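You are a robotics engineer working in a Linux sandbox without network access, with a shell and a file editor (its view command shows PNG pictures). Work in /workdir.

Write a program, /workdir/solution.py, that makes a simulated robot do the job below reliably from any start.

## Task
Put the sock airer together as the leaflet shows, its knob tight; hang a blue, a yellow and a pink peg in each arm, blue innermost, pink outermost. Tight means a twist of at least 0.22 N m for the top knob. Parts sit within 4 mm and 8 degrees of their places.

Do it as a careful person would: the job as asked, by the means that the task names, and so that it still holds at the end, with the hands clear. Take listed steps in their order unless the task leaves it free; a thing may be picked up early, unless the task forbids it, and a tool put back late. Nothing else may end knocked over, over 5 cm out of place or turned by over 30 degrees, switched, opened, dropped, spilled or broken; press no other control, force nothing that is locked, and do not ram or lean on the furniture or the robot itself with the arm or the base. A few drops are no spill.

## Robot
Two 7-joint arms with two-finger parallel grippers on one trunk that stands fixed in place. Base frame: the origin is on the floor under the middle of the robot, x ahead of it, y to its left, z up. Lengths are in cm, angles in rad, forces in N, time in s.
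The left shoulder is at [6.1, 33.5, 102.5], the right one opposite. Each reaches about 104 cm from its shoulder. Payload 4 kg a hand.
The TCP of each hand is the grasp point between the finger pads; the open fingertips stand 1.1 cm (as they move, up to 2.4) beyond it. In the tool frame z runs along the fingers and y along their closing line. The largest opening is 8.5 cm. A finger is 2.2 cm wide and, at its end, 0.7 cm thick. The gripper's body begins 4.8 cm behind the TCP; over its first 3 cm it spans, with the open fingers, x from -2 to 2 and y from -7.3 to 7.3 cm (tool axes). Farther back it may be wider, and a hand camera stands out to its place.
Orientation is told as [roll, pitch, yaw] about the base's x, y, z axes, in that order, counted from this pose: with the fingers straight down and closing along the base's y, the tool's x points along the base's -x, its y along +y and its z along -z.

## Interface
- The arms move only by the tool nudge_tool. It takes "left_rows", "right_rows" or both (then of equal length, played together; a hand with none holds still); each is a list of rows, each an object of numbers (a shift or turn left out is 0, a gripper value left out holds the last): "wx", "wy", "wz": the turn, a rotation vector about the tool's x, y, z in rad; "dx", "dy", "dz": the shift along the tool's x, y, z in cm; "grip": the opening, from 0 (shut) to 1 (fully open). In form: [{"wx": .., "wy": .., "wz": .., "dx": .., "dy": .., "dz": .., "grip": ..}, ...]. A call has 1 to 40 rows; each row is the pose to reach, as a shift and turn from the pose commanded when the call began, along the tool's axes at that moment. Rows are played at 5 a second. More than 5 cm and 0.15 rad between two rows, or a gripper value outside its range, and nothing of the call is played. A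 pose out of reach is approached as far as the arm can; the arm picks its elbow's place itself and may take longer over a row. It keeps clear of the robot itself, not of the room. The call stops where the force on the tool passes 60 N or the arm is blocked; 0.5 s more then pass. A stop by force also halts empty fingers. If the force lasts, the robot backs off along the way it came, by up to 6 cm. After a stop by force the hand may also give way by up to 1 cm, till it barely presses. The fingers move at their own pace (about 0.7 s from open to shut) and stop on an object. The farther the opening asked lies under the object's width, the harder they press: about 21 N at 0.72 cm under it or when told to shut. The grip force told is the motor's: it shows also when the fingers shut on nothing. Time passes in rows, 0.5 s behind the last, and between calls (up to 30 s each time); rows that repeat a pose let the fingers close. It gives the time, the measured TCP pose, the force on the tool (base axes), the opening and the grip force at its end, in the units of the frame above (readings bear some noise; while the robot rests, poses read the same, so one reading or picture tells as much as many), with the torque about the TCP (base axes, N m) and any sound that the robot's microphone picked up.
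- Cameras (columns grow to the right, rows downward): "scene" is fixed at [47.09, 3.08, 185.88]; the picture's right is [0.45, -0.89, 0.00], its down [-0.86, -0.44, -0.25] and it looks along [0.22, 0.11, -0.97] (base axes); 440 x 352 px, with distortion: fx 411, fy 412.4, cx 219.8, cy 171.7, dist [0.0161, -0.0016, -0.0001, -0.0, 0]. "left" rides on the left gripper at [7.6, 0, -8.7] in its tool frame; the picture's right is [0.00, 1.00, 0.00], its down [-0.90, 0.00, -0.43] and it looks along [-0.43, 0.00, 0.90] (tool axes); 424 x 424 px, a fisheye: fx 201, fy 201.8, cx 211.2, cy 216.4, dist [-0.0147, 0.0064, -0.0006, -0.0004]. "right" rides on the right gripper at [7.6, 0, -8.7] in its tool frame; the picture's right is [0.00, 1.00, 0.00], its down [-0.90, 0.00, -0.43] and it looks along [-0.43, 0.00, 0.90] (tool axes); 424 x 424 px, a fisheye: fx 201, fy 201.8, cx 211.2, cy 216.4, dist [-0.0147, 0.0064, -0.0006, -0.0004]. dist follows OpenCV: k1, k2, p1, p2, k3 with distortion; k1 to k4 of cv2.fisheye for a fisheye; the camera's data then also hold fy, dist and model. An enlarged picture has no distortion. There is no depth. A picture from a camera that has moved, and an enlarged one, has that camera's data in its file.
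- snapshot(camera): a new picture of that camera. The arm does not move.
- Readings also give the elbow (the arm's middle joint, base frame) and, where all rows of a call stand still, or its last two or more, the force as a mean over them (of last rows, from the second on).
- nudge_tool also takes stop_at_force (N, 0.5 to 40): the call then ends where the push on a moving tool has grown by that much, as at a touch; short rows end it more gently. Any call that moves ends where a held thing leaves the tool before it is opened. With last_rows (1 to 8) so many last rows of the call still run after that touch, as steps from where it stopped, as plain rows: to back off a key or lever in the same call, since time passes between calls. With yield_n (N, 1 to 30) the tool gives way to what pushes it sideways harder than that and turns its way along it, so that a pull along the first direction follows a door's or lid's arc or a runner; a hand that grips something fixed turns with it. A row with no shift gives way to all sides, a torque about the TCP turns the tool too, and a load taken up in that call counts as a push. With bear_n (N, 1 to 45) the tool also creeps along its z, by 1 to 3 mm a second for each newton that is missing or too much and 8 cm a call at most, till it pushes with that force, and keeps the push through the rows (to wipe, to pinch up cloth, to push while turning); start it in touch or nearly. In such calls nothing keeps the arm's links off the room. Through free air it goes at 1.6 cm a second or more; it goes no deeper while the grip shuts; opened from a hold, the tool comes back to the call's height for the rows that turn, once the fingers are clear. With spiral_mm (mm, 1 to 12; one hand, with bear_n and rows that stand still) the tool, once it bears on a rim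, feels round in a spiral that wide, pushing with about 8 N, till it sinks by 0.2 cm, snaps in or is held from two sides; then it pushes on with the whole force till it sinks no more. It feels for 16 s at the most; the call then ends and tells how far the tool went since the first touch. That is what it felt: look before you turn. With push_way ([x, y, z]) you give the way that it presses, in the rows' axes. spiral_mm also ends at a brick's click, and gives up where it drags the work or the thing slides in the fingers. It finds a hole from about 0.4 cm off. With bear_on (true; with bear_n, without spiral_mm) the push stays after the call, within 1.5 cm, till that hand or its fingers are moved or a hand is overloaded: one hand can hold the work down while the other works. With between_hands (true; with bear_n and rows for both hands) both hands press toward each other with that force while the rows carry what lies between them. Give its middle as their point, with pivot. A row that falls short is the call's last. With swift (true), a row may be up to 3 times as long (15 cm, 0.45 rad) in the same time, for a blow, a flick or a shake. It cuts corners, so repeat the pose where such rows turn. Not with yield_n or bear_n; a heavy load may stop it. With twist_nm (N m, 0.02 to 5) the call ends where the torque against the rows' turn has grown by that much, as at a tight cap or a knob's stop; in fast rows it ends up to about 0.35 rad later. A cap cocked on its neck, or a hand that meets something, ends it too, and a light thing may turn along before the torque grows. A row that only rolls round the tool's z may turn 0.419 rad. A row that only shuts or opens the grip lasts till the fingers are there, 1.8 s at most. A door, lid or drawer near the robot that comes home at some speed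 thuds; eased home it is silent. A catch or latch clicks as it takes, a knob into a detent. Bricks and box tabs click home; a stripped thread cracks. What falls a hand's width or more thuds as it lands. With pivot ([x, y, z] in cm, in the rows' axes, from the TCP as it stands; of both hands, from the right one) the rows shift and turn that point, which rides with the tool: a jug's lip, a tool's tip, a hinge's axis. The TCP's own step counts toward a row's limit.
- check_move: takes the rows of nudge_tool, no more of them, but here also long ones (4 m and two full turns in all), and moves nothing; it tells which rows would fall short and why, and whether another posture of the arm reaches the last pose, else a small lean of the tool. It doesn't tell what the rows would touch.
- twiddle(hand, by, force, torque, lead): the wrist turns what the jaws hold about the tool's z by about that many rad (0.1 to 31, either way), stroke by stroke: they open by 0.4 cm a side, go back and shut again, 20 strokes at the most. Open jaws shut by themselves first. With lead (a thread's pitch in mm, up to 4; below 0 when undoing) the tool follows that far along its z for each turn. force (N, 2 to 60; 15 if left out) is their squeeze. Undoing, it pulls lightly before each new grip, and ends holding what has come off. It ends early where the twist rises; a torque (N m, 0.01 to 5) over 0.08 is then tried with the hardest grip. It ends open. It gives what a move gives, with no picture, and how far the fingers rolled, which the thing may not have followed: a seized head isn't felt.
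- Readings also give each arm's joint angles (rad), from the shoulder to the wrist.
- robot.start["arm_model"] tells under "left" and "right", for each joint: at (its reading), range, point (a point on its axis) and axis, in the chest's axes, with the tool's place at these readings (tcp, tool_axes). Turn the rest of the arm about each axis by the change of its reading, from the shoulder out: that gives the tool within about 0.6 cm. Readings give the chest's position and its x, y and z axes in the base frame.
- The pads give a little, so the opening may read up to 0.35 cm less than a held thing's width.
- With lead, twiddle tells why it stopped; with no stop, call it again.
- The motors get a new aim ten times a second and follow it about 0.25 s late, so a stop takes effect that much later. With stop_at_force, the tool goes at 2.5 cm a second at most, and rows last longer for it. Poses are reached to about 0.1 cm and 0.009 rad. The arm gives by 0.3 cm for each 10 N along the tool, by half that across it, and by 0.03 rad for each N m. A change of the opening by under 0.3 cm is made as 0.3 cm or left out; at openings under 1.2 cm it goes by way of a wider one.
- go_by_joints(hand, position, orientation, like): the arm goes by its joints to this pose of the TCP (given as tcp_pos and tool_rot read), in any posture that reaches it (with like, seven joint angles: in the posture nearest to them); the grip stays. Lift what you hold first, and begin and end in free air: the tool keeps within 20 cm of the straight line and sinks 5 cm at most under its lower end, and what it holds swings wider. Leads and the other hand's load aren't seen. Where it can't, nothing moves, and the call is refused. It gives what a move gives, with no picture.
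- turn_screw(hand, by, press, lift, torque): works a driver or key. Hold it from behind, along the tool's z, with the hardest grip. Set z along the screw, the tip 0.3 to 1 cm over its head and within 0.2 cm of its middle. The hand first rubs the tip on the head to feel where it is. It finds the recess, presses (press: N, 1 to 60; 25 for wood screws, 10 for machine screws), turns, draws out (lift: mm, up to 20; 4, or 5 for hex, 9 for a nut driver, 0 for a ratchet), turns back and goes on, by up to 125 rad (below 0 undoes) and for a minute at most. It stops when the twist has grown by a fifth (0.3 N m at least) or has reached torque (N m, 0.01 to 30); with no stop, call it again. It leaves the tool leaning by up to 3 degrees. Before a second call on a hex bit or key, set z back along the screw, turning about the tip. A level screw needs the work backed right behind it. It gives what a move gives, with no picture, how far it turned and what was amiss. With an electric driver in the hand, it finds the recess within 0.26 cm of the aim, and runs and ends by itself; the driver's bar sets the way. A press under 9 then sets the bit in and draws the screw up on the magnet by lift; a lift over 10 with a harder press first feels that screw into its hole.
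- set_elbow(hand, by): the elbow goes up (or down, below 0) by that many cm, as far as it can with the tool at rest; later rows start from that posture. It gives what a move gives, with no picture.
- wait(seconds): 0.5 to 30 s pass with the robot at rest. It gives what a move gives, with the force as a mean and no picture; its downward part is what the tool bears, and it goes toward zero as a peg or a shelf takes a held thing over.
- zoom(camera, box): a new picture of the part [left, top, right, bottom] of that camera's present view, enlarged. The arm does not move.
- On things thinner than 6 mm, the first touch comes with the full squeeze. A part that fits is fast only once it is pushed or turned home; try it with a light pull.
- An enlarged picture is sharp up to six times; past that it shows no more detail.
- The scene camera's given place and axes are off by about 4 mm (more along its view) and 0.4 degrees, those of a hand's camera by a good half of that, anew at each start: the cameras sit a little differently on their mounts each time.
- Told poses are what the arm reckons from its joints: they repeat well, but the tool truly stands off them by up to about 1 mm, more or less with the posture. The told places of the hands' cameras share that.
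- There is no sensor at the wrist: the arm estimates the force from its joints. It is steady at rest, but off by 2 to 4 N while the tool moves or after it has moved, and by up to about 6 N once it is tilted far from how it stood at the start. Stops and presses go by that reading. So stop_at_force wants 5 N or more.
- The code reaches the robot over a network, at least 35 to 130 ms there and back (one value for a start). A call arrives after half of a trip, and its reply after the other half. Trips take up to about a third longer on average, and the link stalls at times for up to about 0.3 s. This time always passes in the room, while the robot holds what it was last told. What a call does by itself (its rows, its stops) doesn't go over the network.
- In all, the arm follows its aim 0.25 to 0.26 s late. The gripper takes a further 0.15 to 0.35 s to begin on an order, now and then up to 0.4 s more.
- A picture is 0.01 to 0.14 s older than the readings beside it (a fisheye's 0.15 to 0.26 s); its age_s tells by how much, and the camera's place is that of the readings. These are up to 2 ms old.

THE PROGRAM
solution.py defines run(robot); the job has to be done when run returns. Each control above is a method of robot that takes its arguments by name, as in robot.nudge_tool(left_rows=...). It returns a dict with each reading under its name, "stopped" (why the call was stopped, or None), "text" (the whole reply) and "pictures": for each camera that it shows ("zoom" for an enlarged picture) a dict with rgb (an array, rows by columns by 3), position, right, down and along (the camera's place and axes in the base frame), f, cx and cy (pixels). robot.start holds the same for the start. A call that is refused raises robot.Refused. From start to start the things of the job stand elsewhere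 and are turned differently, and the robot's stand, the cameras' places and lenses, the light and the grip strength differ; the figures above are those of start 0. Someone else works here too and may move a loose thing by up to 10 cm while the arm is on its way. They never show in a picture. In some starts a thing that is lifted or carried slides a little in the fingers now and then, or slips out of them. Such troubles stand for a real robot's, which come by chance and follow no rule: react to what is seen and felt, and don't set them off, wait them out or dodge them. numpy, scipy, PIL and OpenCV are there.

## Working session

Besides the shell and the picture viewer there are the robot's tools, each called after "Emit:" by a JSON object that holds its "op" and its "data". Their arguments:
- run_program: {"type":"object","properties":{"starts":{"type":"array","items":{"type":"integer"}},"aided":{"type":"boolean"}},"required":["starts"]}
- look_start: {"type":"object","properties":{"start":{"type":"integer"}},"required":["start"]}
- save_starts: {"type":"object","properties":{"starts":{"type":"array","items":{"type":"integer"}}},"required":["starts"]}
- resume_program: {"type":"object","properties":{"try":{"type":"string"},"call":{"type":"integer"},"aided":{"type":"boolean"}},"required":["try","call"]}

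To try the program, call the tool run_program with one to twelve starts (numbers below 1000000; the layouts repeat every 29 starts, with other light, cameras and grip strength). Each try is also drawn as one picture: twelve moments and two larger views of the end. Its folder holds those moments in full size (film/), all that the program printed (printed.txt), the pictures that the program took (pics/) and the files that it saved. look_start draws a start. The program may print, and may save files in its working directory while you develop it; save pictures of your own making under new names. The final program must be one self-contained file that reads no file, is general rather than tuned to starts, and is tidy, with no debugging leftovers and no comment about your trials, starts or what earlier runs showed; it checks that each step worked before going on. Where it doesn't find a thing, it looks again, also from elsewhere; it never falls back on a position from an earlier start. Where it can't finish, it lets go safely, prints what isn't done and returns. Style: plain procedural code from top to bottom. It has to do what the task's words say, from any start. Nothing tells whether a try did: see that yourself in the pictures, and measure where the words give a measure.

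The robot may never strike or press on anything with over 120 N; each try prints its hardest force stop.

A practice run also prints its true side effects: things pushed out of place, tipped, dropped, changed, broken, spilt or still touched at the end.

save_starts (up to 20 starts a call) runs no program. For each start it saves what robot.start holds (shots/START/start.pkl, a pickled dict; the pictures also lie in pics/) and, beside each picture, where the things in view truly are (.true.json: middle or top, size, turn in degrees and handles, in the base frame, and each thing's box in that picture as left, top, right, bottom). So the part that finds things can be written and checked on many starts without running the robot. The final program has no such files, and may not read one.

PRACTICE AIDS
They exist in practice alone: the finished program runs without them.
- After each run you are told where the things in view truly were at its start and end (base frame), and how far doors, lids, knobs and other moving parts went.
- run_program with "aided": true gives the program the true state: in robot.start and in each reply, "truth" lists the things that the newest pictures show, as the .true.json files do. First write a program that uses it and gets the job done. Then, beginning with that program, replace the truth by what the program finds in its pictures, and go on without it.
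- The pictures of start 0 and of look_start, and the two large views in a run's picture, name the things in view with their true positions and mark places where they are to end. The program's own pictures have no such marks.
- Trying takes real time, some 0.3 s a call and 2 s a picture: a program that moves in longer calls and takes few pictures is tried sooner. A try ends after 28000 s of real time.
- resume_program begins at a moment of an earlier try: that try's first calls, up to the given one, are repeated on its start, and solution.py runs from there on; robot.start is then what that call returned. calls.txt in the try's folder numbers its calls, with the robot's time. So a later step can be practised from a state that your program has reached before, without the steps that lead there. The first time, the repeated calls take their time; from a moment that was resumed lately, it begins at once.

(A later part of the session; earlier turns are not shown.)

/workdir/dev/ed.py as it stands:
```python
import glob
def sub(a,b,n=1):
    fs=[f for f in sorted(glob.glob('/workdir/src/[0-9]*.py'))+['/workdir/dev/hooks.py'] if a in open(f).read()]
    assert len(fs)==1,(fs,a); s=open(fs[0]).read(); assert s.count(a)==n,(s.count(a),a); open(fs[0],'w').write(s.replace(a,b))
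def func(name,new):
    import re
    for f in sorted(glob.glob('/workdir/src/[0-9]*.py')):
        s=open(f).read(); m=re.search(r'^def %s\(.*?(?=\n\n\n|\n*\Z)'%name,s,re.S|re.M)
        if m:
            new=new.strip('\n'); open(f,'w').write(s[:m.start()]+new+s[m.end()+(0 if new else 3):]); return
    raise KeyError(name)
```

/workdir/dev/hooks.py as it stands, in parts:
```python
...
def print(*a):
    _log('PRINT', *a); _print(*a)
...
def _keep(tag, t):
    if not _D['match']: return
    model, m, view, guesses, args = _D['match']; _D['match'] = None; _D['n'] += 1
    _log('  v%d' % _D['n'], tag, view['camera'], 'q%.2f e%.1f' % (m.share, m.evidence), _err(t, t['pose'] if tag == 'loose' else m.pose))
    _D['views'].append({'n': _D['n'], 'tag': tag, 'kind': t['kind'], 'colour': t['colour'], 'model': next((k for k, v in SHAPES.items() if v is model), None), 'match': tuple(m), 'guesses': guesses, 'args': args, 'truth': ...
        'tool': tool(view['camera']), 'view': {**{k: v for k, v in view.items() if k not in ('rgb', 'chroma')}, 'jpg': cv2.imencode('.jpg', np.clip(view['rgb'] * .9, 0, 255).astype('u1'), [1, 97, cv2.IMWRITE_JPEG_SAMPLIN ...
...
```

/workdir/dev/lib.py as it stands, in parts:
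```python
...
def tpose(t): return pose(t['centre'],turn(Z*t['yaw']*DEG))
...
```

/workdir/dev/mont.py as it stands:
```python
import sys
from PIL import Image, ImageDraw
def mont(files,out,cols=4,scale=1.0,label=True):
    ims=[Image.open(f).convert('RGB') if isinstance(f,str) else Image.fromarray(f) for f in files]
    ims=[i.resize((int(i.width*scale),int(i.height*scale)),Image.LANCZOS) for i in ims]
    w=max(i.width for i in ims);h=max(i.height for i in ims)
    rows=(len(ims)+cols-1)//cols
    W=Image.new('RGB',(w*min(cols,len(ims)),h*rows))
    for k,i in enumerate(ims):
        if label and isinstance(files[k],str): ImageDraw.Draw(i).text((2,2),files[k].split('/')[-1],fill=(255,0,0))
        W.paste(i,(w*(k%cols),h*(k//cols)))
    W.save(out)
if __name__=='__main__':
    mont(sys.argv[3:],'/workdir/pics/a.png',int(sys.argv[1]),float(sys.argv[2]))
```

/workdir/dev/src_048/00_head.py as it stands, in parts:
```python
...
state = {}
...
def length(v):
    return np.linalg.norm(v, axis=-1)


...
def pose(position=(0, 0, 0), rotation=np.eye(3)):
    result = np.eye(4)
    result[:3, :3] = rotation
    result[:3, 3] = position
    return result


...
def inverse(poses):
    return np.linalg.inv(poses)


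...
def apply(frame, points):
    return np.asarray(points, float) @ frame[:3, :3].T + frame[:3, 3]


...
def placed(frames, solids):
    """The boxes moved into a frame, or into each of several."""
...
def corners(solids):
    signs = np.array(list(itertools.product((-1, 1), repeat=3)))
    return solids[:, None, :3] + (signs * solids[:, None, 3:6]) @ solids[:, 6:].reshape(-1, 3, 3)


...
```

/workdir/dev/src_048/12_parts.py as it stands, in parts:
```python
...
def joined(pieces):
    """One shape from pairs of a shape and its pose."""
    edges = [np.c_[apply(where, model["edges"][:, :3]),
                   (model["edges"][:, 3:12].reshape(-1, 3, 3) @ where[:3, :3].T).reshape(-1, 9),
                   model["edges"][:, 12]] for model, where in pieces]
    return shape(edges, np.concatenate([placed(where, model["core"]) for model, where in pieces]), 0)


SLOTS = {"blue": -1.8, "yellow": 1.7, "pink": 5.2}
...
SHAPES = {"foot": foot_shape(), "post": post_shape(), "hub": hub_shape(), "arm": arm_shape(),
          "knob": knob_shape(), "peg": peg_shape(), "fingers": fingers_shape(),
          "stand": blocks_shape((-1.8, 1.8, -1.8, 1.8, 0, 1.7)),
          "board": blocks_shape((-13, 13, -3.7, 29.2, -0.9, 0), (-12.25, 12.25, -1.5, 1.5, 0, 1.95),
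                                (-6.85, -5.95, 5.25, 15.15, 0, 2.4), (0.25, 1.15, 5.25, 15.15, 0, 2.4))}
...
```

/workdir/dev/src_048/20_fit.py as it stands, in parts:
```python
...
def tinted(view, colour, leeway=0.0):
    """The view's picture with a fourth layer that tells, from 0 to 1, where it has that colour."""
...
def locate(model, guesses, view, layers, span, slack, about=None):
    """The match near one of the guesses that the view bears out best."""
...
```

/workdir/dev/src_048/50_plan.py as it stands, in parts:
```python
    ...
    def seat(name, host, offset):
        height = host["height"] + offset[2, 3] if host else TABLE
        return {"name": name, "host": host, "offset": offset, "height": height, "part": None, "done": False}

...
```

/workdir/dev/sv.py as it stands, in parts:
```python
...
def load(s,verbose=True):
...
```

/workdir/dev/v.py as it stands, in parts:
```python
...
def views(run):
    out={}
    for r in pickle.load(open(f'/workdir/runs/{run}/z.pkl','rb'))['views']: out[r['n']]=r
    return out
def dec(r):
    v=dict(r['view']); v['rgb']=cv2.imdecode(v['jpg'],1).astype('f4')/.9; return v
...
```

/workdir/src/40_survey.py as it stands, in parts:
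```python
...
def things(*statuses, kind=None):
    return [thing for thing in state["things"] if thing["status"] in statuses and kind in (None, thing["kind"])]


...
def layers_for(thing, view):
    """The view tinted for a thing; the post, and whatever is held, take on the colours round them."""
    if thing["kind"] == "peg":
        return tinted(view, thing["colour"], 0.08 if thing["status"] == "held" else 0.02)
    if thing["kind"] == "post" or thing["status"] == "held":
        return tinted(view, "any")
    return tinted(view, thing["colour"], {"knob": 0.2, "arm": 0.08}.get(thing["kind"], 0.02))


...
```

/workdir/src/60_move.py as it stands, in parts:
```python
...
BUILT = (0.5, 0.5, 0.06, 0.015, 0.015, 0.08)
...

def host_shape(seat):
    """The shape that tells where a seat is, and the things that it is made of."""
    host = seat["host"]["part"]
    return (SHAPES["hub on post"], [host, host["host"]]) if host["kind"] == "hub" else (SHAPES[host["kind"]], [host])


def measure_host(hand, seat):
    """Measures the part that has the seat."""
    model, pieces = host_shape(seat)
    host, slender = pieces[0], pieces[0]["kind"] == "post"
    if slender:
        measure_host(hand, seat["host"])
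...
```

```bash
cd /workdir && sed -n 64,72p runs/048_start310/calls.txt | cut -c1-260; sed -n 1,150p src/30_robot.py
```

```text
64 124.5 s nudge_tool
65 127.1 s nudge_tool
66 127.2 s zoom
67 129.1 s nudge_tool
68 133.6 s nudge_tool
69 135.7 s nudge_tool
70 137.7 s nudge_tool
71 144.7 s nudge_tool
72 146.0 s nudge_tool
# ---------------------------------------------------------------- the robot

def call(name, **arguments):
    try:
        reply = getattr(state["robot"], name)(**arguments)
    except state["robot"].Refused as refusal:
        raise Setback(f"the robot refused: {refusal}") from refusal
    if "left_tcp_pos" in reply:
        state["reading"] = reply
    return reply


def reading(hand, name):
    return np.array(state["reading"][f"{hand}_{name}"], float)


def tool(hand):
    rotation = Rotation.from_euler("xyz", reading(hand, "tool_rot")).as_matrix()
    return pose(reading(hand, "tcp_pos"), rotation @ DOWN)


def posture(hand, poses):
    """With the elbow up: the span from shoulder to wrist, the wrist's bend, its downward part, and its roll."""
    wrist = wrist_of(hand, poses)
    span = length(wrist)
    across = unit(np.cross(wrist, Z))
    cosine = np.clip((span ** 2 + FOREARM ** 2 - UPPER_ARM ** 2) / (2 * span * FOREARM), -1, 1)[..., None]
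    forearm = cosine * unit(wrist) - np.sqrt(1 - cosine ** 2) * np.cross(across, unit(wrist))
    local = np.stack([np.cross(across, forearm), across, forearm], -2) @ poses[..., :3, :3]
    twist = np.arctan2(local[..., 1, 0] - local[..., 0, 1], local[..., 0, 0] + local[..., 1, 1])
    swivel = np.arctan2(-local[..., 1, 2], np.abs(local[..., 0, 2]) + 0.2)
    roll = (twist - swivel + np.pi) % (2 * np.pi) - np.pi
    return span, np.arccos(np.clip(local[..., 2, 2], -1, 1)), -local[..., 0, 2], roll


def strain(hand, poses):
    """How awkward tool poses are for the arm; infinite where they are out of its reach."""
    span, bend, downward, roll = posture(hand, poses)
    cost = (np.maximum(span - 64, 0) / 7) ** 2 + (roll / 2.5) ** 4 + (np.maximum(bend - 1.6, 0) / 0.35) ** 2
    cost = cost + 1.5 * np.clip((0.4 - downward) / 0.4, 0, 1) * np.clip((1.2 - bend) / 0.8, 0, 1)
    # An upper arm that stands upright may flip over backward.
    cost = cost + (np.maximum(FOREARM + 7 - length(wrist_of(hand, poses) - UPPER_ARM * Z), 0) / 4) ** 2
    return np.where((span < STRETCH) & (span > 31) & (bend < 1.95) & (np.abs(roll) < 2.85), cost, np.inf)


def wrist_of(hand, poses):
    return poses[..., :3, 3] - WRIST_TO_TOOL * poses[..., :3, 2] - SHOULDER[hand]


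def drawn_in(hand, goal):
    """The pose, shifted toward the shoulder as far as the arm's length asks."""
    wrist = wrist_of(hand, goal)
    excess = length(wrist[:2]) - np.sqrt(STRETCH ** 2 - 1 - wrist[2] ** 2)
    return shifted(goal, -max(excess, 0) * unit(wrist * (1, 1, 0)))


def sweep(hand, start, goal, long_way=False):
    """Closely spaced poses that take the wrist round the shoulder; the tool may roll the long way."""
    wrists = [wrist_of(hand, end) for end in (start, goal)]
    headings = [np.arctan2(wrist[1], wrist[0]) for wrist in wrists]
    first, last = (turn(-Z * heading) @ end[:3, :3] for heading, end in zip(headings, (start, goal)))
    swing = turn_onto(first[:, 2], last[:, 2])
    roll = turn_vector((turn(swing) @ first).T @ last)[2]
    if long_way:
        roll -= np.copysign(2 * np.pi, roll)
    turning = np.hypot(length(swing), roll) + abs(headings[1] - headings[0])
    path = []
    for share in np.linspace(0, 1, int(max(apart(start, goal)[0], turning / 0.033)) + 2):
        heading, radius, height = np.array([headings, [length(wrist[:2]) for wrist in wrists],
                                            [start[2, 3], goal[2, 3]]]) @ (1 - share, share)
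        rotation = turn(Z * heading) @ turn(share * swing) @ first @ turn(share * roll * Z)
        position = SHOULDER[hand] + turn(Z * heading) @ X * radius + WRIST_TO_TOOL * rotation[:, 2]
        path.append(drawn_in(hand, pose([*position[:2], height], rotation)))
    return [start] + path[1:-1] + [goal]


def thinned(path):
    """As few of the poses as the limits on a row allow."""
    kept = [path[0]]
    for here, following in zip(path[1:], path[2:]):
        distance, angle = apart(kept[-1], following)
        if distance > 4.1 or angle > 0.135:
            kept.append(here)
    return kept[1:] + [path[-1]]


def steps(start, goal, step):
    distance, angle = apart(start, goal)
    count = int(max(distance / step, angle / 0.1)) + 1
    return [blend(start, goal, (k + 1) / count) for k in range(count)]


def rows_for(hand, path):
    moves = [inverse(state["aim"][hand]) @ goal for goal in path]
    values = [np.r_[turn_vector(move[:3, :3]), move[:3, 3]].tolist() for move in moves]
    return {f"{hand}_rows": [dict(zip(("wx", "wy", "wz", "dx", "dy", "dz"), row)) for row in values]}


def follow(hand, path, **options):
    """Plays the poses; tells whether the tool got to the last one. A lost load is a setback."""
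    while path:
        part = list(itertools.takewhile(lambda goal: apart(state["aim"][hand], goal)[1] < 2.8, path[:40]))
        path = path[len(part):]
        stopped = call("nudge_tool", **rows_for(hand, part), **options)["stopped"]
        distance, angle = apart(part[-1], tool(hand))
        leeway = 1 + GIVE * options.get("stop_at_force", 0)
        arrived = not stopped and distance < leeway and angle < 0.08 * leeway
        state["aim"][hand] = part[-1] if arrived else tool(hand)
        check_load(hand)
        if not arrived:
            return False
    return True


def check_load(hand):
    """Keeps track of a held part; a post that slides through the fingers may be caught by its spigot."""
    load, opening = state["load"][hand], reading(hand, "opening")
    if not load:
        return
    if load["part"]["kind"] == "post" and 0.5 < opening < 1.25 < load["width"]:
        tips = apply(inverse(load["hold"]), fingertip(1.0) * Z)
        load.update(width=1.0, hold=load["hold"] @ pose((tips[2] - 14) * Z))
    load["part"]["pose"] = tool(hand) @ load["hold"]
    if opening < load["width"] - 0.6:
        state["load"][hand] = None
        lose(load["part"])
        raise Setback(f"the {load['part']['name']} left the {hand} hand")


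def glide(hand, path):
    """Follows poses through free air and comes to rest."""
    if not follow(hand, path + path[-1:] * 3):
        raise Setback(f"the {hand} hand did not get where it was sent")
    distance, angle = apart(state["aim"][hand], tool(hand))
    share = 1.0 if distance > 0.13 or angle > 0.01 else 0.3
    state["aim"][hand] = blend(state["aim"][hand], tool(hand), share)


def slide(hand, goal, step=2.5):
    glide(hand, steps(state["aim"][hand], goal, step))


def press(hand, goal, force, step=0.4):
    """Moves straight toward a pose until the push has grown by force, and then eases off."""
    if follow(hand, steps(state["aim"][hand], goal, step) + [goal], stop_at_force=force):
        if apart(goal, tool(hand))[0] > 0.25:
            follow(hand, [tool(hand)] * 2)


def grip(hand, opening):
```

```bash
cd /workdir && cat dev/v.py; cat src/12_parts.py | sed -n 1,115p; grep -n "def joined" -A12 src/10_models.py; grep -n "def list_seats" -B3 -A32 src/50_plan.py
```

```text
from lib import *
def views(run):
    out={}
    for r in pickle.load(open(f'/workdir/runs/{run}/z.pkl','rb'))['views']: out[r['n']]=r
    return out
def dec(r):
    v=dict(r['view']); v['rgb']=cv2.imdecode(v['jpg'],1).astype('f4')/.9; return v
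def pic(r,s=1,W=None):
    v=dec(r); im=draw(v,[(SHAPES[r['model']],r['match'][2] if W is None else W)],s); cv2.putText(im,'%d %s %.2f'%(r['n'],r['tag'],r['match'][1]),(3,14),0,.5,(0,0,255),1); return im
if __name__=='__main__':
    s=float(sys.argv[1]); ims=[]
    for a in sys.argv[2:]:
        if 'start' in a: V=views(a)
        else: ims.append(pic(V[int(a)],s))
    mont(ims,'/workdir/pics/a.png',int(1700/400/s),1)
def shape(edges, solids, inset=0.05):
    """A part's edges, the boxes that it fills, and slightly smaller ones that block the view."""
    edges = np.concatenate(edges)
    middle = (edges[:, :3].min(0) + edges[:, :3].max(0)) / 2
    return {"edges": edges, "solids": solids, "core": grown(solids, -inset), "middle": middle,
            "radius": length(edges[:, :3] - middle).max()}


def foot_shape():
    disc = loft([circle(7.0, 0.5, 60), circle(7.0, 1.3, 60)], 0.5, ribs=False)
    edges = [disc, block(1.59, 1.59, 2.2, 5.2, skip=(0,)), rim(rectangle(0.83, 0.83, 5.2), Z)]
    plates = [placed(spin(angle), boxes((-7, 7, -2.9, 2.9, 0, 1.8))) for angle in np.arange(4) * np.pi / 4]
    result = shape(edges, np.concatenate([boxes((-1.6, 1.6, -1.6, 1.6, 0, 5.2))] + plates))
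    result["core"][1:, 3:5] *= 0.8
    return result


def post_shape():
    body = loft([rectangle(0.62, 0.62, 0), rectangle(0.8, 0.8, 0.3), rectangle(0.8, 0.8, 13.5)])
    spigot = loft([rectangle(0.5, 0.5, 13.5), rectangle(0.5, 0.5, 15.3), rectangle(0.39, 0.39, 15.7)], skip=(0,))
    stud = loft([rectangle(0.001, 0.001, 15.8), rectangle(0.001, 0.001, 17.7)], 0.38, skip=(0, 1))
    crown = loft([circle(0.38, 17, 12), circle(0.38, 17.8, 12), circle(0.3, 17.9, 12)], ribs=False, skip=(0,))
    solids = boxes((-0.8, 0.8, -0.8, 0.8, 0.2, 13.5), (-0.5, 0.5, -0.5, 0.5, 13, 15.3),
                   (-0.32, 0.32, -0.32, 0.32, 15, 17.9))
    return shape([body, rim(rectangle(0.5, 0.5, 13.5), Z), spigot, stud, crown], solids)


def hub_shape():
    holes = [(0.51, 0, 0), (0.53, 1.9, 0), (0.53, -1.9, 0), (0.53, 0, 1.9), (0.53, 0, -1.9)]
    rims = [rim(rectangle(half, half, 1.1 * side, x, y), side * Z) for half, x, y in holes for side in (1, -1)]
    return shape([block(2.8, 2.8, -1.1, 1.1)] + rims, boxes((-2.8, 2.8, -2.8, 2.8, -1.1, 1.1)))


def arm_shape():
    rims = [rim(rectangle(0.75, 0.5, 0.4 * side, x), side * Z) for x in SLOTS.values() for side in (1, -1)]
    rings = [rectangle(half, half, z, TENON) for half, z in ((0.4, -2.4), (0.51, -2.15), (0.51, -0.4))]
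    solids = boxes((-6.8, 6.8, -1.1, 1.1, -0.4, 0.4), (TENON - 0.5, TENON + 0.5, -0.5, 0.5, -2.3, 0))
    return shape([block(6.8, 1.1, -0.4, 0.4, 0.08), loft(rings, skip=(2,))] + rims, solids)


def knob_shape():
    base = loft([circle(2.0, z, 48, 0.09) for z in (0, 1)], ribs=False, skip=(1,))
    top = loft([circle(1.9, z, 48, 0.09) for z in (0, 1.5)], 0.1, ribs=False, skip=(0,))
    flanks = loft([circle(1.85, z, 48, 0.09) for z in (0, 1.45)], 0.15, skip=(0, 1))
    plates = [placed(spin(angle), boxes((-1.05, 1.05, -1.9, 1.9, 0, 1.6))) for angle in np.arange(3) * np.pi / 3]
    return shape([base, top, flanks, rim(circle(0.5, 0, 12), -Z)], np.concatenate(plates + [boxes((-1, 1, -1, 1, 0, 2.2))]), 0.2)


def peg_shape():
    shank = loft([rectangle(0.54, 0.45, -6), rectangle(0.7, 0.45, -5.05), rectangle(0.7, 0.45, -1.4)], skip=(1, 2))
    solids = boxes((-1, 1, -0.7, 0.7, -1.4, 0), (-0.65, 0.65, -0.45, 0.45, -6, 0))
    return shape([block(1, 0.7, -1.4, 0, 0.22), shank], solids, 0.12)


def blocks_shape(*spans):
    edges = [block((x1 - x0) / 2, (y1 - y0) / 2, z0, z1, 0, (x0 + x1) / 2, (y0 + y1) / 2)
             for x0, x1, y0, y1, z0, z1 in spans]
    return shape(edges, boxes(*spans))


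def fingers_shape():
    """The outline of the open gripper as its camera sees it."""
    lines = np.array([[(-1.1, 4.285, -2.6), (-1.1, 4.285, 0.5)], [(1.1, 4.95, -2.6), (1.1, 4.95, 0.5)],
                      [(1.03, 4.4, 0.85), (1.03, 5.01, 0.85)], [(-0.6, 4.285, 1.1), (0.6, 4.285, 1.1)],
                      [(0.886, 0.8, -4.8), (0.886, 1.5, -4.8)], [(-1.7, 4.73, -2.55), (-1.7, 3.33, -4.1)]])
    return shape([edge(a, b, X, -X, 0) for a, b in np.r_[lines, lines * (1, -1, 1)]], NO_BOXES)


def joined(pieces):
    """One shape from pairs of a shape and its pose."""
    edges = [np.c_[apply(where, model["edges"][:, :3]),
                   (model["edges"][:, 3:12].reshape(-1, 3, 3) @ where[:3, :3].T).reshape(-1, 9),
                   model["edges"][:, 12]] for model, where in pieces]
    return shape(edges, np.concatenate([placed(where, model["core"]) for model, where in pieces]), 0)


SLOTS = {"blue": -1.8, "yellow": 1.7, "pink": 5.2}
TENON = -6.1
SHAPES = {"foot": foot_shape(), "post": post_shape(), "hub": hub_shape(), "arm": arm_shape(),
          "knob": knob_shape(), "peg": peg_shape(), "fingers": fingers_shape(),
          "stand": blocks_shape((-1.8, 1.8, -1.8, 1.8, 0, 1.7)),
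          "board": blocks_shape((-13, 13, -3.7, 29.2, -0.9, 0), (-12.25, 12.25, -1.5, 1.5, 0, 1.95),
                                (-6.85, -5.95, 5.25, 15.15, 0, 2.4), (0.25, 1.15, 5.25, 15.15, 0, 2.4))}
SHAPES["hub on post"] = joined([(SHAPES["hub"], np.eye(4)), (SHAPES["post"], pose(-14.6 * Z))])
HOLDERS = {"peg": [pose((4.2 * k - 10.5, 0, 6)) for k in range(6)], "post": [pose((5, 22.7, 0))]}


def fingertip(opening):
    """How far the fingertips stand beyond the tool's point."""
    return 1.1 + 0.93 * (np.sqrt(5.71 ** 2 - (opening / 2 - 0.49) ** 2) - 4.30)


def hand_solids(opening, closed=None):
    """The gripper as boxes in the tool's frame; with closed, all that it sweeps as it comes and shuts that far."""
    closed, back = (opening, 0) if closed is None else (closed, 6)
    inner, outer, tip = closed / 2, opening / 2, fingertip(closed)
    finger = boxes((-0.8, 0.8, inner, outer + 0.7, tip - 1, tip),
                   (-1.1, 1.1, inner, outer + 0.7, tip - 3.8, tip - 0.3),
                   (-0.75, 0.75, inner, outer + 1.35, tip - 4.8, tip - 0.75),
                   (-1.9, 1.9, inner, outer + 3.05, tip - 7.5, tip - 4.3))
    body = boxes((-2, 2, -6.6, 6.6, -9.5 - back, -4.8), (-3.8, 3.8, -4.3, 4.3, -15, -6.5),
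                 (-4.7, 4.7, -4.7, 4.7, -35, -15), (-5.7, -3, -2, 2, -11 - back, -6.3),
                 (6.7, 10.1, -1.4, 1.4, -12 - back, -8.3), (3, 8.5, -4.6, 4.6, -19 - back, -12))
    return np.concatenate([finger, placed(spin(np.pi), finger), body])


def finger_screens(opening):
    """What the gripper hides from its own camera."""
    inner, tip = opening / 2, fingertip(opening)
    finger = boxes((-1.15, 1.15, inner + 0.1, inner + 0.8, tip - 4, tip + 0.05),
                   (-0.8, 0.8, inner + 0.1, inner + 1.4, tip - 4.8, tip - 0.6),
                   (-1.9, 1.9, inner + 0.1, inner + 3.05, tip - 7.5, tip - 4.6))
    return np.concatenate([finger, placed(spin(np.pi), finger), boxes((-2, 2, -6.6, 6.6, -9.5, -5.35))])


297-    return seat["host"]["part"]["pose"] @ seat["offset"]
298-
299-
300:def list_seats():
301-    """The leaflet's steps: each seat names the part that it takes, and lies at an offset on an earlier one."""
302-    def seat(name, host, offset):
303-        height = host["height"] + offset[2, 3] if host else TABLE
304-        return {"name": name, "host": host, "offset": offset, "height": height, "part": None, "done": False}
305-
306-    foot = seat("foot", None, None)
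307-    post = seat("post", foot, pose(2.2 * Z))
308-    hub = seat("hub", post, pose(14.6 * Z))
309-    arms = [seat("arm", hub, spin(k * np.pi / 2) @ pose((8, 0, 1.5))) for k in range(4)]
310-    pegs = [seat(f"{colour} peg", arm, pose((x, 0, 1.8))) for colour, x in SLOTS.items() for arm in arms]
311-    return [foot, post, hub, *arms, seat("knob", hub, pose(1.9 * Z)), *pegs]
312-
313-
```

```bash
cd /workdir/dev && OMP_NUM_THREADS=1 python v.py 1 048_start303 204 205 211 212 215 216
```

```text
(no output)
```

View /workdir/pics/a.png

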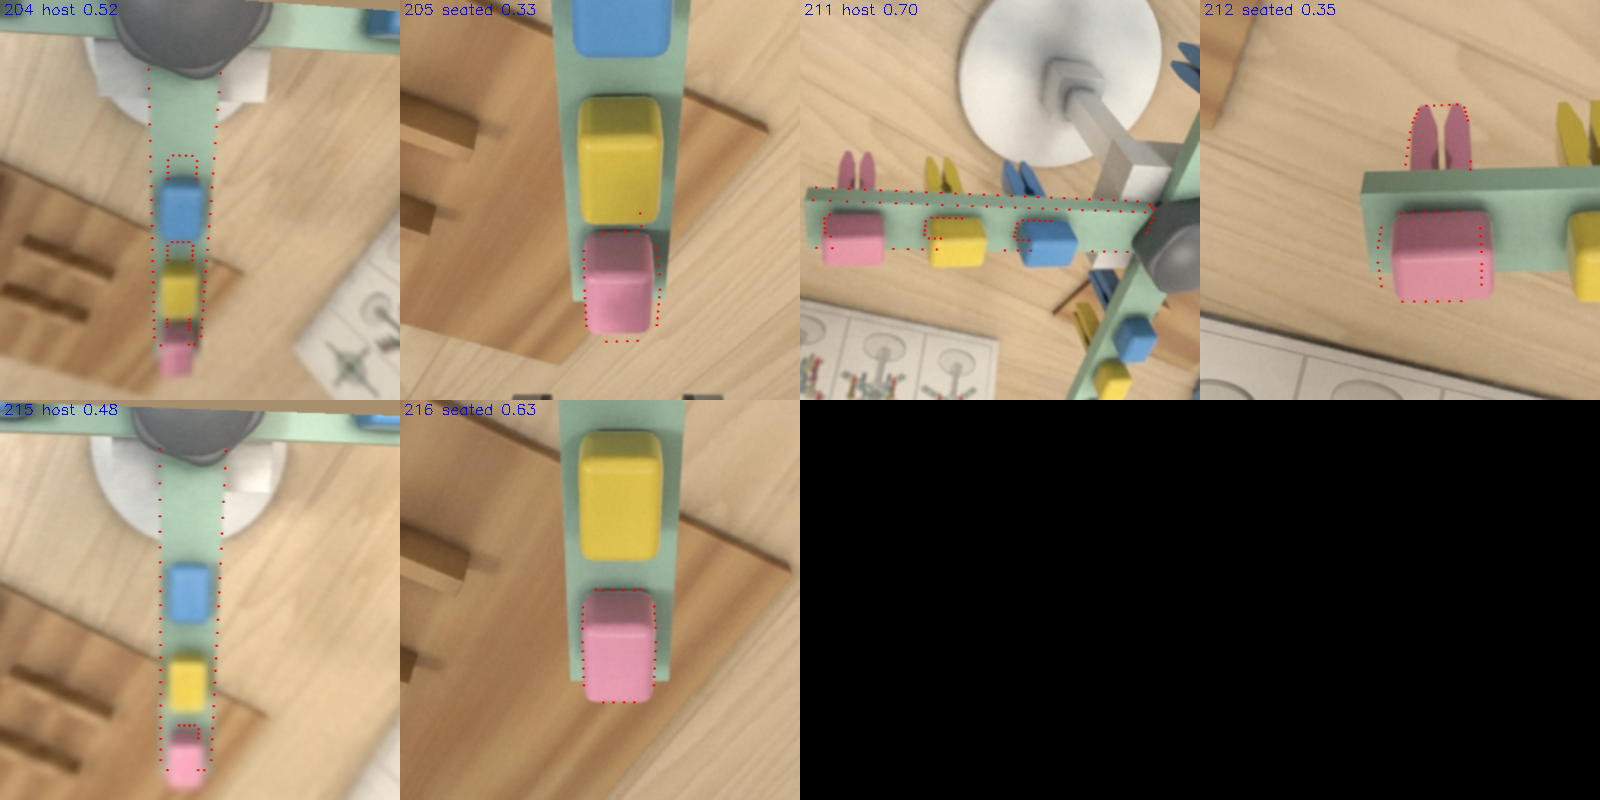

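```bash
cd /workdir/dev && cat > s5.py <<'EOF'
from v import *
out=[]
for d in sorted(glob.glob('/workdir/runs/037*')+['/workdir/runs/048_start303'])[int(sys.argv[1])::2]:
    run=d.split('/')[-1]; V=views(run)
    for n,r in V.items():
        if r['tag']!='host' or r['kind']!='arm': continue
        v=dec(r); G=r['guesses'][0]; B=v['blockers']; C=corners(B).mean(1)
        nxt=[V[k] for k in (n+1,n+2) if k in V]; cur=next((x['colour'] for x in nxt if x['kind']=='peg'),None)
        after=any(x['tag']=='seated' for x in nxt)
        if cur in(None,'blue'): continue
        P=[(SHAPES['arm'],np.eye(4))]; keep=np.ones(len(B),bool); L=tinted(v,'mint',.08)
        for c,x in SLOTS.items():
            if c==cur: break
            P.append((SHAPES['peg'],pose((x,0,1.8)))); L=np.maximum(L,tinted(v,c,.02))
            for cc in corners(placed(G@P[-1][1],SHAPES['peg']['core'])).mean(1): keep&=length(C-cc)>.5
        m=locate(joined(P),[G],dict(v,blockers=B[keep]),L,1.0,BUILT,G)
        T=[u for u in r['truth'] if 'arm' in u['name'] and length(u['centre']-apply(G,(0,0,-1)))<2]
        ref=tpose(T[0])@pose(Z) if T else G
        if ref[:3,0]@G[:3,0]<.9: ref=pose(ref[:3,3],G[:3,:3])
        e=lambda W: apply(inverse(ref),apply(W,(SLOTS[cur],0,0)))-(SLOTS[cur],0,0)
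        out.append((run,n,cur,after,bool(T),r['match'][1],m.share,e(r['match'][2]),e(m.pose)))
pickle.dump(out,open('/tmp/s5_%s.pkl'%sys.argv[1],'wb'))
EOF
cat > s5b.py <<'EOF'
from lib import *
O=sum((pickle.load(open('/tmp/s5_%d.pkl'%k,'rb')) for k in (0,1)),[])
for cur in ('yellow','pink'):
  for after in (False,True):
    S=[o for o in O if o[2]==cur and o[3]==after and o[4]]
    for i,name in ((0,'old'),(1,'new')):
        E=np.array([o[7+i] for o in S]); q=np.array([o[5+i] for o in S])
        print(cur,'after' if after else 'before',name,len(S),'mean',E.mean(0),'sd',E.std(0),'max',np.abs(E).max(0),'q',np.percentile(q,[0,10,50]).round(2))
for o in O:
    if not o[4] and 200<o[1]<217: print(o[1],round(o[5],2),round(o[6],2),o[7],o[8])
EOF
export OMP_NUM_THREADS=1 OPENBLAS_NUM_THREADS=1; time (python s5.py 0 & python s5.py 1; wait); python s5b.py
```

```text
yellow before old 48 mean [-0.03   0.002  0.005] sd [0.076 0.06  0.02 ] max [0.227 0.155 0.086] q [0.56 0.69 0.8 ]
yellow before new 48 mean [-0.042  0.002  0.011] sd [0.073 0.06  0.022] max [0.226 0.155 0.085] q [0.63 0.7  0.81]
yellow after old 48 mean [-0.049 -0.001  0.01 ] sd [0.098 0.058 0.024] max [0.361 0.147 0.103] q [0.74 0.78 0.84]
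yellow after new 48 mean [-0.053 -0.001  0.012] sd [0.08  0.059 0.02 ] max [0.367 0.147 0.092] q [0.73 0.76 0.82]
pink before old 51 mean [-0.053 -0.009  0.003] sd [0.085 0.068 0.02 ] max [0.379 0.165 0.091] q [0.39 0.51 0.71]
pink before new 51 mean [-0.073 -0.013  0.018] sd [0.067 0.067 0.028] max [0.213 0.161 0.088] q [0.51 0.6  0.74]
pink after old 60 mean [-0.129  0.014  0.021] sd [0.229 0.083 0.038] max [0.536 0.251 0.108] q [0.52 0.56 0.75]
pink after new 60 mean [-0.063  0.017  0.025] sd [0.086 0.088 0.037] max [0.255 0.263 0.123] q [0.59 0.62 0.76]
204 0.52 0.56 [-0.948  0.029 -0.008] [-0.011  0.045  0.03 ]
206 0.45 0.52 [ 0.086 -0.025  0.003] [0.876 0.017 0.006]
207 0.44 0.53 [-0.023  0.013 -0.   ] [ 0.799  0.036 -0.013]
210 0.64 0.62 [ 0.395 -0.091 -0.001] [ 1.068 -0.092  0.018]
211 0.7 0.61 [0.819 0.01  0.002] [ 0.593 -0.02   0.043]
214 0.46 0.57 [-0.597  0.114 -0.009] [-0.389  0.124 -0.011]
215 0.48 0.62 [ 0.011  0.009 -0.   ] [0.225 0.03  0.005]
real	0m35.932s
user	1m4.520s
sys	0m0.466s
```

```bash
cd /workdir && cat > /tmp/e.py <<'EOF'
import sys; sys.path.insert(0,'dev')
from ed import *
func('host_shape','''
def host_shape(seat):
    """The shape that tells where a seat is, and the things that it is made of."""
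    host = seat["host"]
    pieces = [(host["part"], np.eye(4))]
    if host["name"] == "hub":
        pieces.append((host["host"]["part"], inverse(host["offset"])))
    if host["name"] == "arm":
        pieces += [(slot["part"], slot["offset"]) for slot in state["seats"] if slot["host"] is host and slot["done"]]
    return joined([(SHAPES[part["kind"]], offset) for part, offset in pieces]), [part for part, _ in pieces]
''')
sub('''SHAPES["hub on post"] = joined([(SHAPES["hub"], np.eye(4)), (SHAPES["post"], pose(-14.6 * Z))])
''','')
sub('''    """The view tinted for a thing; the post, and whatever is held, take on the colours round them."""''',
    '''    """The view tinted for a thing and its pegs; the post, and whatever is held, take on the colours round them."""''')
sub('''    return tinted(view, thing["colour"], {"knob": 0.2, "arm": 0.08}.get(thing["kind"], 0.02))
''','''    pegs = [layers_for(peg, view) for peg in things("fitted", kind="peg") if peg["host"] is thing]
    return np.max([tinted(view, thing["colour"], {"knob": 0.2, "arm": 0.08}.get(thing["kind"], 0.02))] + pegs, 0)
''')
sub("""if v is model), None), 'match'""","""if v is model), {k: np.float32(v) for k, v in model.items()}), 'match'""")
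EOF
python /tmp/e.py; sed -i "s/im=draw(v,\[(SHAPES\[r\['model'\]\],/im=draw(v,[(SHAPES[r['model']] if isinstance(r['model'],str) else r['model'],/" dev/v.py; grep -n "hub on post" src/* dev/hooks.py; dev/lg 048_start307 100 164 170; dev/lg 048_start300 305 339 170
```

```text
 101 167 v16 host left q0.79 e17.0 foot#2 [65.07 18.97 74.58] y130.3 t0.5
 102 167 v17 load left q0.63 e6.2 post#3 [62.9 17.79 87.42] y-49.9 t0.3
 106 174 press None left [-0.01 -0.05 4.06] F [-1.2 -0.6 2.2] off seat [0.06 0.1 3.17]
 107 174 v18 load left q0.63 e6.2 post#3 [65.12 18.97 86.29] y-49.8 t0.6
 108 176 way post left cost 1.8 g0 at [0.01 -0.63 13.01] z [0. 0.58 -0.81] y [1. 0. 0.] hold 0.1
 111 180 v19 host left q0.79 e17.1 foot#2 [65.06 18.98 74.58] y131.1 t0.6
 112 180 v20 load left q0.61 e6.9 post#3 [63.21 17.93 87.44] y-49.3 t5.7
 116 187 press None left [-0.02 0.02 3.97] F [-1.1 -0.4 2.2] off seat [-0.21 -0.05 3.11]
 117 187 v21 load left q0.61 e5.9 post#3 [65.17 19.13 86.23] y-48.7 t5.9
 118 189 way post left cost 1.8 g0 at [0.01 -0.62 13.01] z [0. 0.58 -0.81] y [1. 0. 0.] hold 0.1
 121 193 v22 host left q0.80 e17.3 foot#2 [65.04 18.97 74.56] y130.6 t0.7
 122 193 v23 load left q0.61 e6.2 post#3 [63.21 17.89 87.42] y-48.9 t5.8
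 126 200 press None left [0.03 -0.02 3.99] F [-0.2 0.7 1.] off seat [0.21 -0.13 3.14]
 127 200 v24 load left q0.61 e6.1 post#3 [65.51 18.99 86.21] y-49.3 t6.2
 128 202 way post left cost 1.8 g0 at [0.01 -0.62 13.01] z [0. 0.58 -0.81] y [1. 0. 0.] hold 0.1
 131 206 v25 host left q0.80 e17.2 foot#2 [65.04 18.97 74.57] y130.8 t0.6
 132 206 v26 load left q0.60 e5.1 post#3 [62.83 17.66 87.45] y-49.4 t0.6
 136 213 press None left [0.01 -0.03 3.97] F [-1.5 0. 2.4] off seat [-0.05 0.12 3.13]
 137 213 v27 load left q0.60 e5.6 post#3 [65.31 19.27 86.23] y-48.9 t5.8
 138 215 way post left cost 1.8 g0 at [0.01 -0.64 13.03] z [0. 0.58 -0.82] y [1. 0. 0.] hold 0.1
 141 219 v28 host left q0.80 e17.6 foot#2 [65.06 18.99 74.56] y131.8 t0.4
 142 219 v29 load left q0.58 e5.4 post#3 [63.15 17.95 87.41] y-49.0 t5.8
 146 226 press None left [-0.06 -0.01 3.97] F [-0.3 0. 0.8] off seat [-0.16 -0.15 3.08]
 147 226 v30 load left q0.61 e5.9 post#3 [65.2 19.05 86.19] y-48.1 t5.7
 147 226 moved in hand [0.12 0. 0.08] [-0.01 5.37 0.] op 1.61
 148 228 way post left cost 1.4 g0 at [0.01 -0.66 13.12] z [0. 0.5 -0.87] y [1. 0. 0.] hold 0.1
 151 235 v31 host left q0.87 e22.8 foot#2 [65.09 18.97 74.58] y131.1 t0.4
 152 235 v32 load left q0.63 e6.7 post#3 [63.92 20.97 87.39] y-138.4 t0.5
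 152 235 moved in hand [0.1 0.01 0.08] [0.05 0.72 0.03] op 1.61
 156 242 press None left [0.12 -0.03 4.] F [2.1 1.9 0.1] off seat [0.28 0.14 3.1]
 157 242 v33 load left q0.65 e7.0 post#3 [65.26 19.12 86.23] y-138.9 t1.3
 162 259 press None left [0.06 0. 0.04] F [1.4 2.6 -1.1] off seat [30.46 31.82 -1.64]
 164 262 PRINT Trying again: the post has to be taken anew.
 305 563 v72 load right q0.80 e18.1 arm#18 [69.97 -10.53 92.8] y177.1 t67.3
 305 563 moved in hand [0.01 -0.17 -0.1] [-0.11 -0.67 -1.16] op 3.07
 309 570 press None left [0.04 0.06 0.03] F [-2.4 -0.7 -0.8] 
 310 570 v73 load right q0.76 e11.9 arm#18 [69.97 -10.72 92.92] y175.9 t68.2
 316 584 v74 load right q0.61 e8.3 arm#18 [70. -10.68 92.84] y174.6 t69.0
 317 584 v75 tenon right q0.42 e1.3 arm#18 [70.01 -10.68 92.83] y174.6 t69.2
 317 584 rolled by -0.3
 317 584 way arm right cost 13.6 HANDOVER g0 at [-4.79 -0.02 1.91] z [-0.21 0.01 -0.98] y [0. 1. 0.01] hold 0.4
 320 588 v76 load right q0.63 e8.8 arm#18 [69.95 -10.7 92.92] y175.6 t68.2
 323 598 v77 load left q0.85 e14.4 arm#18 [69.85 -10.82 92.91] y177.3 t66.1
 327 605 press None left [0.06 -0. -0.] F [1.4 0.5 0.4] 
 328 605 v78 load left q0.72 e11.3 arm#18 [69.75 -10.76 93.02] y176.4 t67.1
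 334 616 v79 load left q0.68 e12.2 arm#18 [69.84 -10.8 92.86] y177.1 t66.8
 337 628 press None left [0.02 -0.02 0.16] F [-0.4 -0.3 2.9] off seat [9.06 24.84 -16.23]
 339 632 PRINT Trying again: the arm has to be taken anew.
```

```bash
cd /workdir; dev/lg 048_start307 72 100 170; dev/lg 048_start307 165 235 150; cd dev && OMP_NUM_THREADS=1 python v.py 1 048_start307 17 18 20 21 26 29 32 33
```

```text
 72 128 v8 load left q0.62 e5.8 post#3 [63. 17.21 87.39] y-49.8 t0.3
 76 135 press None left [-0.04 0.04 3.89] F [-1. 0.2 1.2] off seat [-0.01 0.04 3.05]
 77 135 v9 load left q0.64 e6.3 post#3 [64.98 18.88 86.2] y-48.7 t0.4
 78 137 way post left cost 1.8 g0 at [0.01 -0.62 13.07] z [-0. 0.58 -0.82] y [1. 0. -0.] hold 0.1
 81 141 v10 host left q0.80 e17.2 foot#2 [65. 18.96 74.58] y130.7 t0.5
 82 141 v11 load left q0.65 e6.9 post#3 [63.15 17.87 87.4] y-49.2 t5.8
 86 148 press None left [0.07 -0.04 4.] F [-0.4 0.1 1.6] off seat [0.01 -0.07 3.11]
 87 148 v12 load left q0.64 e6.3 post#3 [64.99 18.88 86.25] y-49.7 t0.1
 88 150 way post left cost 1.8 g0 at [0.01 -0.62 13.02] z [-0. 0.58 -0.82] y [1. 0. -0.] hold 0.1
 91 154 v13 host left q0.78 e17.3 foot#2 [65.07 19.04 74.56] y130.2 t0.2
 92 154 v14 load left q0.62 e6.1 post#3 [63.07 17.94 87.48] y-49.1 t6.0
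 96 161 press None left [0.01 -0.01 4.02] F [-0.5 0.1 0.9] off seat [0.12 -0.11 3.18]
 97 161 v15 load left q0.65 e6.2 post#3 [65.19 18.91 86.28] y-49.6 t0.2
 98 163 way post left cost 1.8 g0 at [0.01 -0.62 13.01] z [-0. 0.58 -0.81] y [1. 0. 0.] hold 0.1
 192 269 survey s34 scene cpu 29 missing []
 192 269 STEP 2 post 1 real 883 cpu 127
 192 269 way post left cost 3.3 g228 at [0. 1.64 12.88] z [0. -0.71 -0.71] y [1. 0. 0.] hold 0.2
 196 310 v35 loose left q0.88 e20.3 post#3 [87.95 55.24 73.71] y-121.4 t90.0
 200 317 press None left [0.05 -0.01 0.04] F [1.3 3.6 0.1] 
 201 317 v36 loose left q0.83 e16.7 post#3 [88.13 55.13 73.71] y-121.4 t89.2
 204 321 v37 load left q0.81 e15.7 post#3 [87.96 55.22 75.93] y-121.4 t89.4
 204 321 way post left cost 0.8 g0 at [-0. 1.63 13.1] z [0. -0.7 -0.72] y [1. -0. 0.] hold 0.2
 207 329 v38 host left q0.68 e15.3 foot#2 [65.05 18.99 74.52] y133.1 t0.8
 208 329 v39 load left q0.82 e16.4 post#3 [67.33 20.32 87.65] y130.4 t0.4
 212 337 press None left [0.07 -0.03 3.61] F [-0.4 0.4 2.1] off seat [0.07 -0.03 2.69]
 213 337 v40 load left q0.81 e16.8 post#3 [65.1 19.03 85.86] y132.9 t1.6
 214 339 way post left cost 0.8 g0 at [0. 1.62 12.87] z [0. -0.71 -0.71] y [1. 0. 0.] hold 0.2
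 217 343 v41 host left q0.70 e16.2 foot#2 [65.06 19.01 74.54] y132.7 t0.9
 218 343 v42 load left q0.83 e17.2 post#3 [67.21 20.34 87.35] y133.3 t1.4
 222 352 press None left [-0.04 -0.03 2.01] F [0.2 -0.7 -0.3] off seat [-0.03 0. 1.17]
 223 352 v43 load left q0.78 e14.3 post#3 [65.03 19.13 84.27] y132.0 t1.2
 224 355 press None left [-0.01 -0.12 1.5] F [-0.7 -2.6 -0.3] off seat [-0.02 -0.13 0.08]
 225 355 v44 load left q0.78 e13.8 post#3 [65.03 19.03 83.19] y132.1 t0.8
 228 359 v45 host left q0.79 e19.5 foot#2 [65.08 18.96 74.57] y131.2 t0.2
 229 359 v46 seated left q0.88 e17.5 post#3 [65.08 18.94 83.17] y130.9 t0.1
 229 359 rise 0.05
 229 359 STEP 3 hub 1 real 993 cpu 135
 229 359 way hub right cost 1.7 g153 at [0. 0.75 1.88] z [0. -0.5 -0.87] y [-1. -0. -0.] hold 0.2
```

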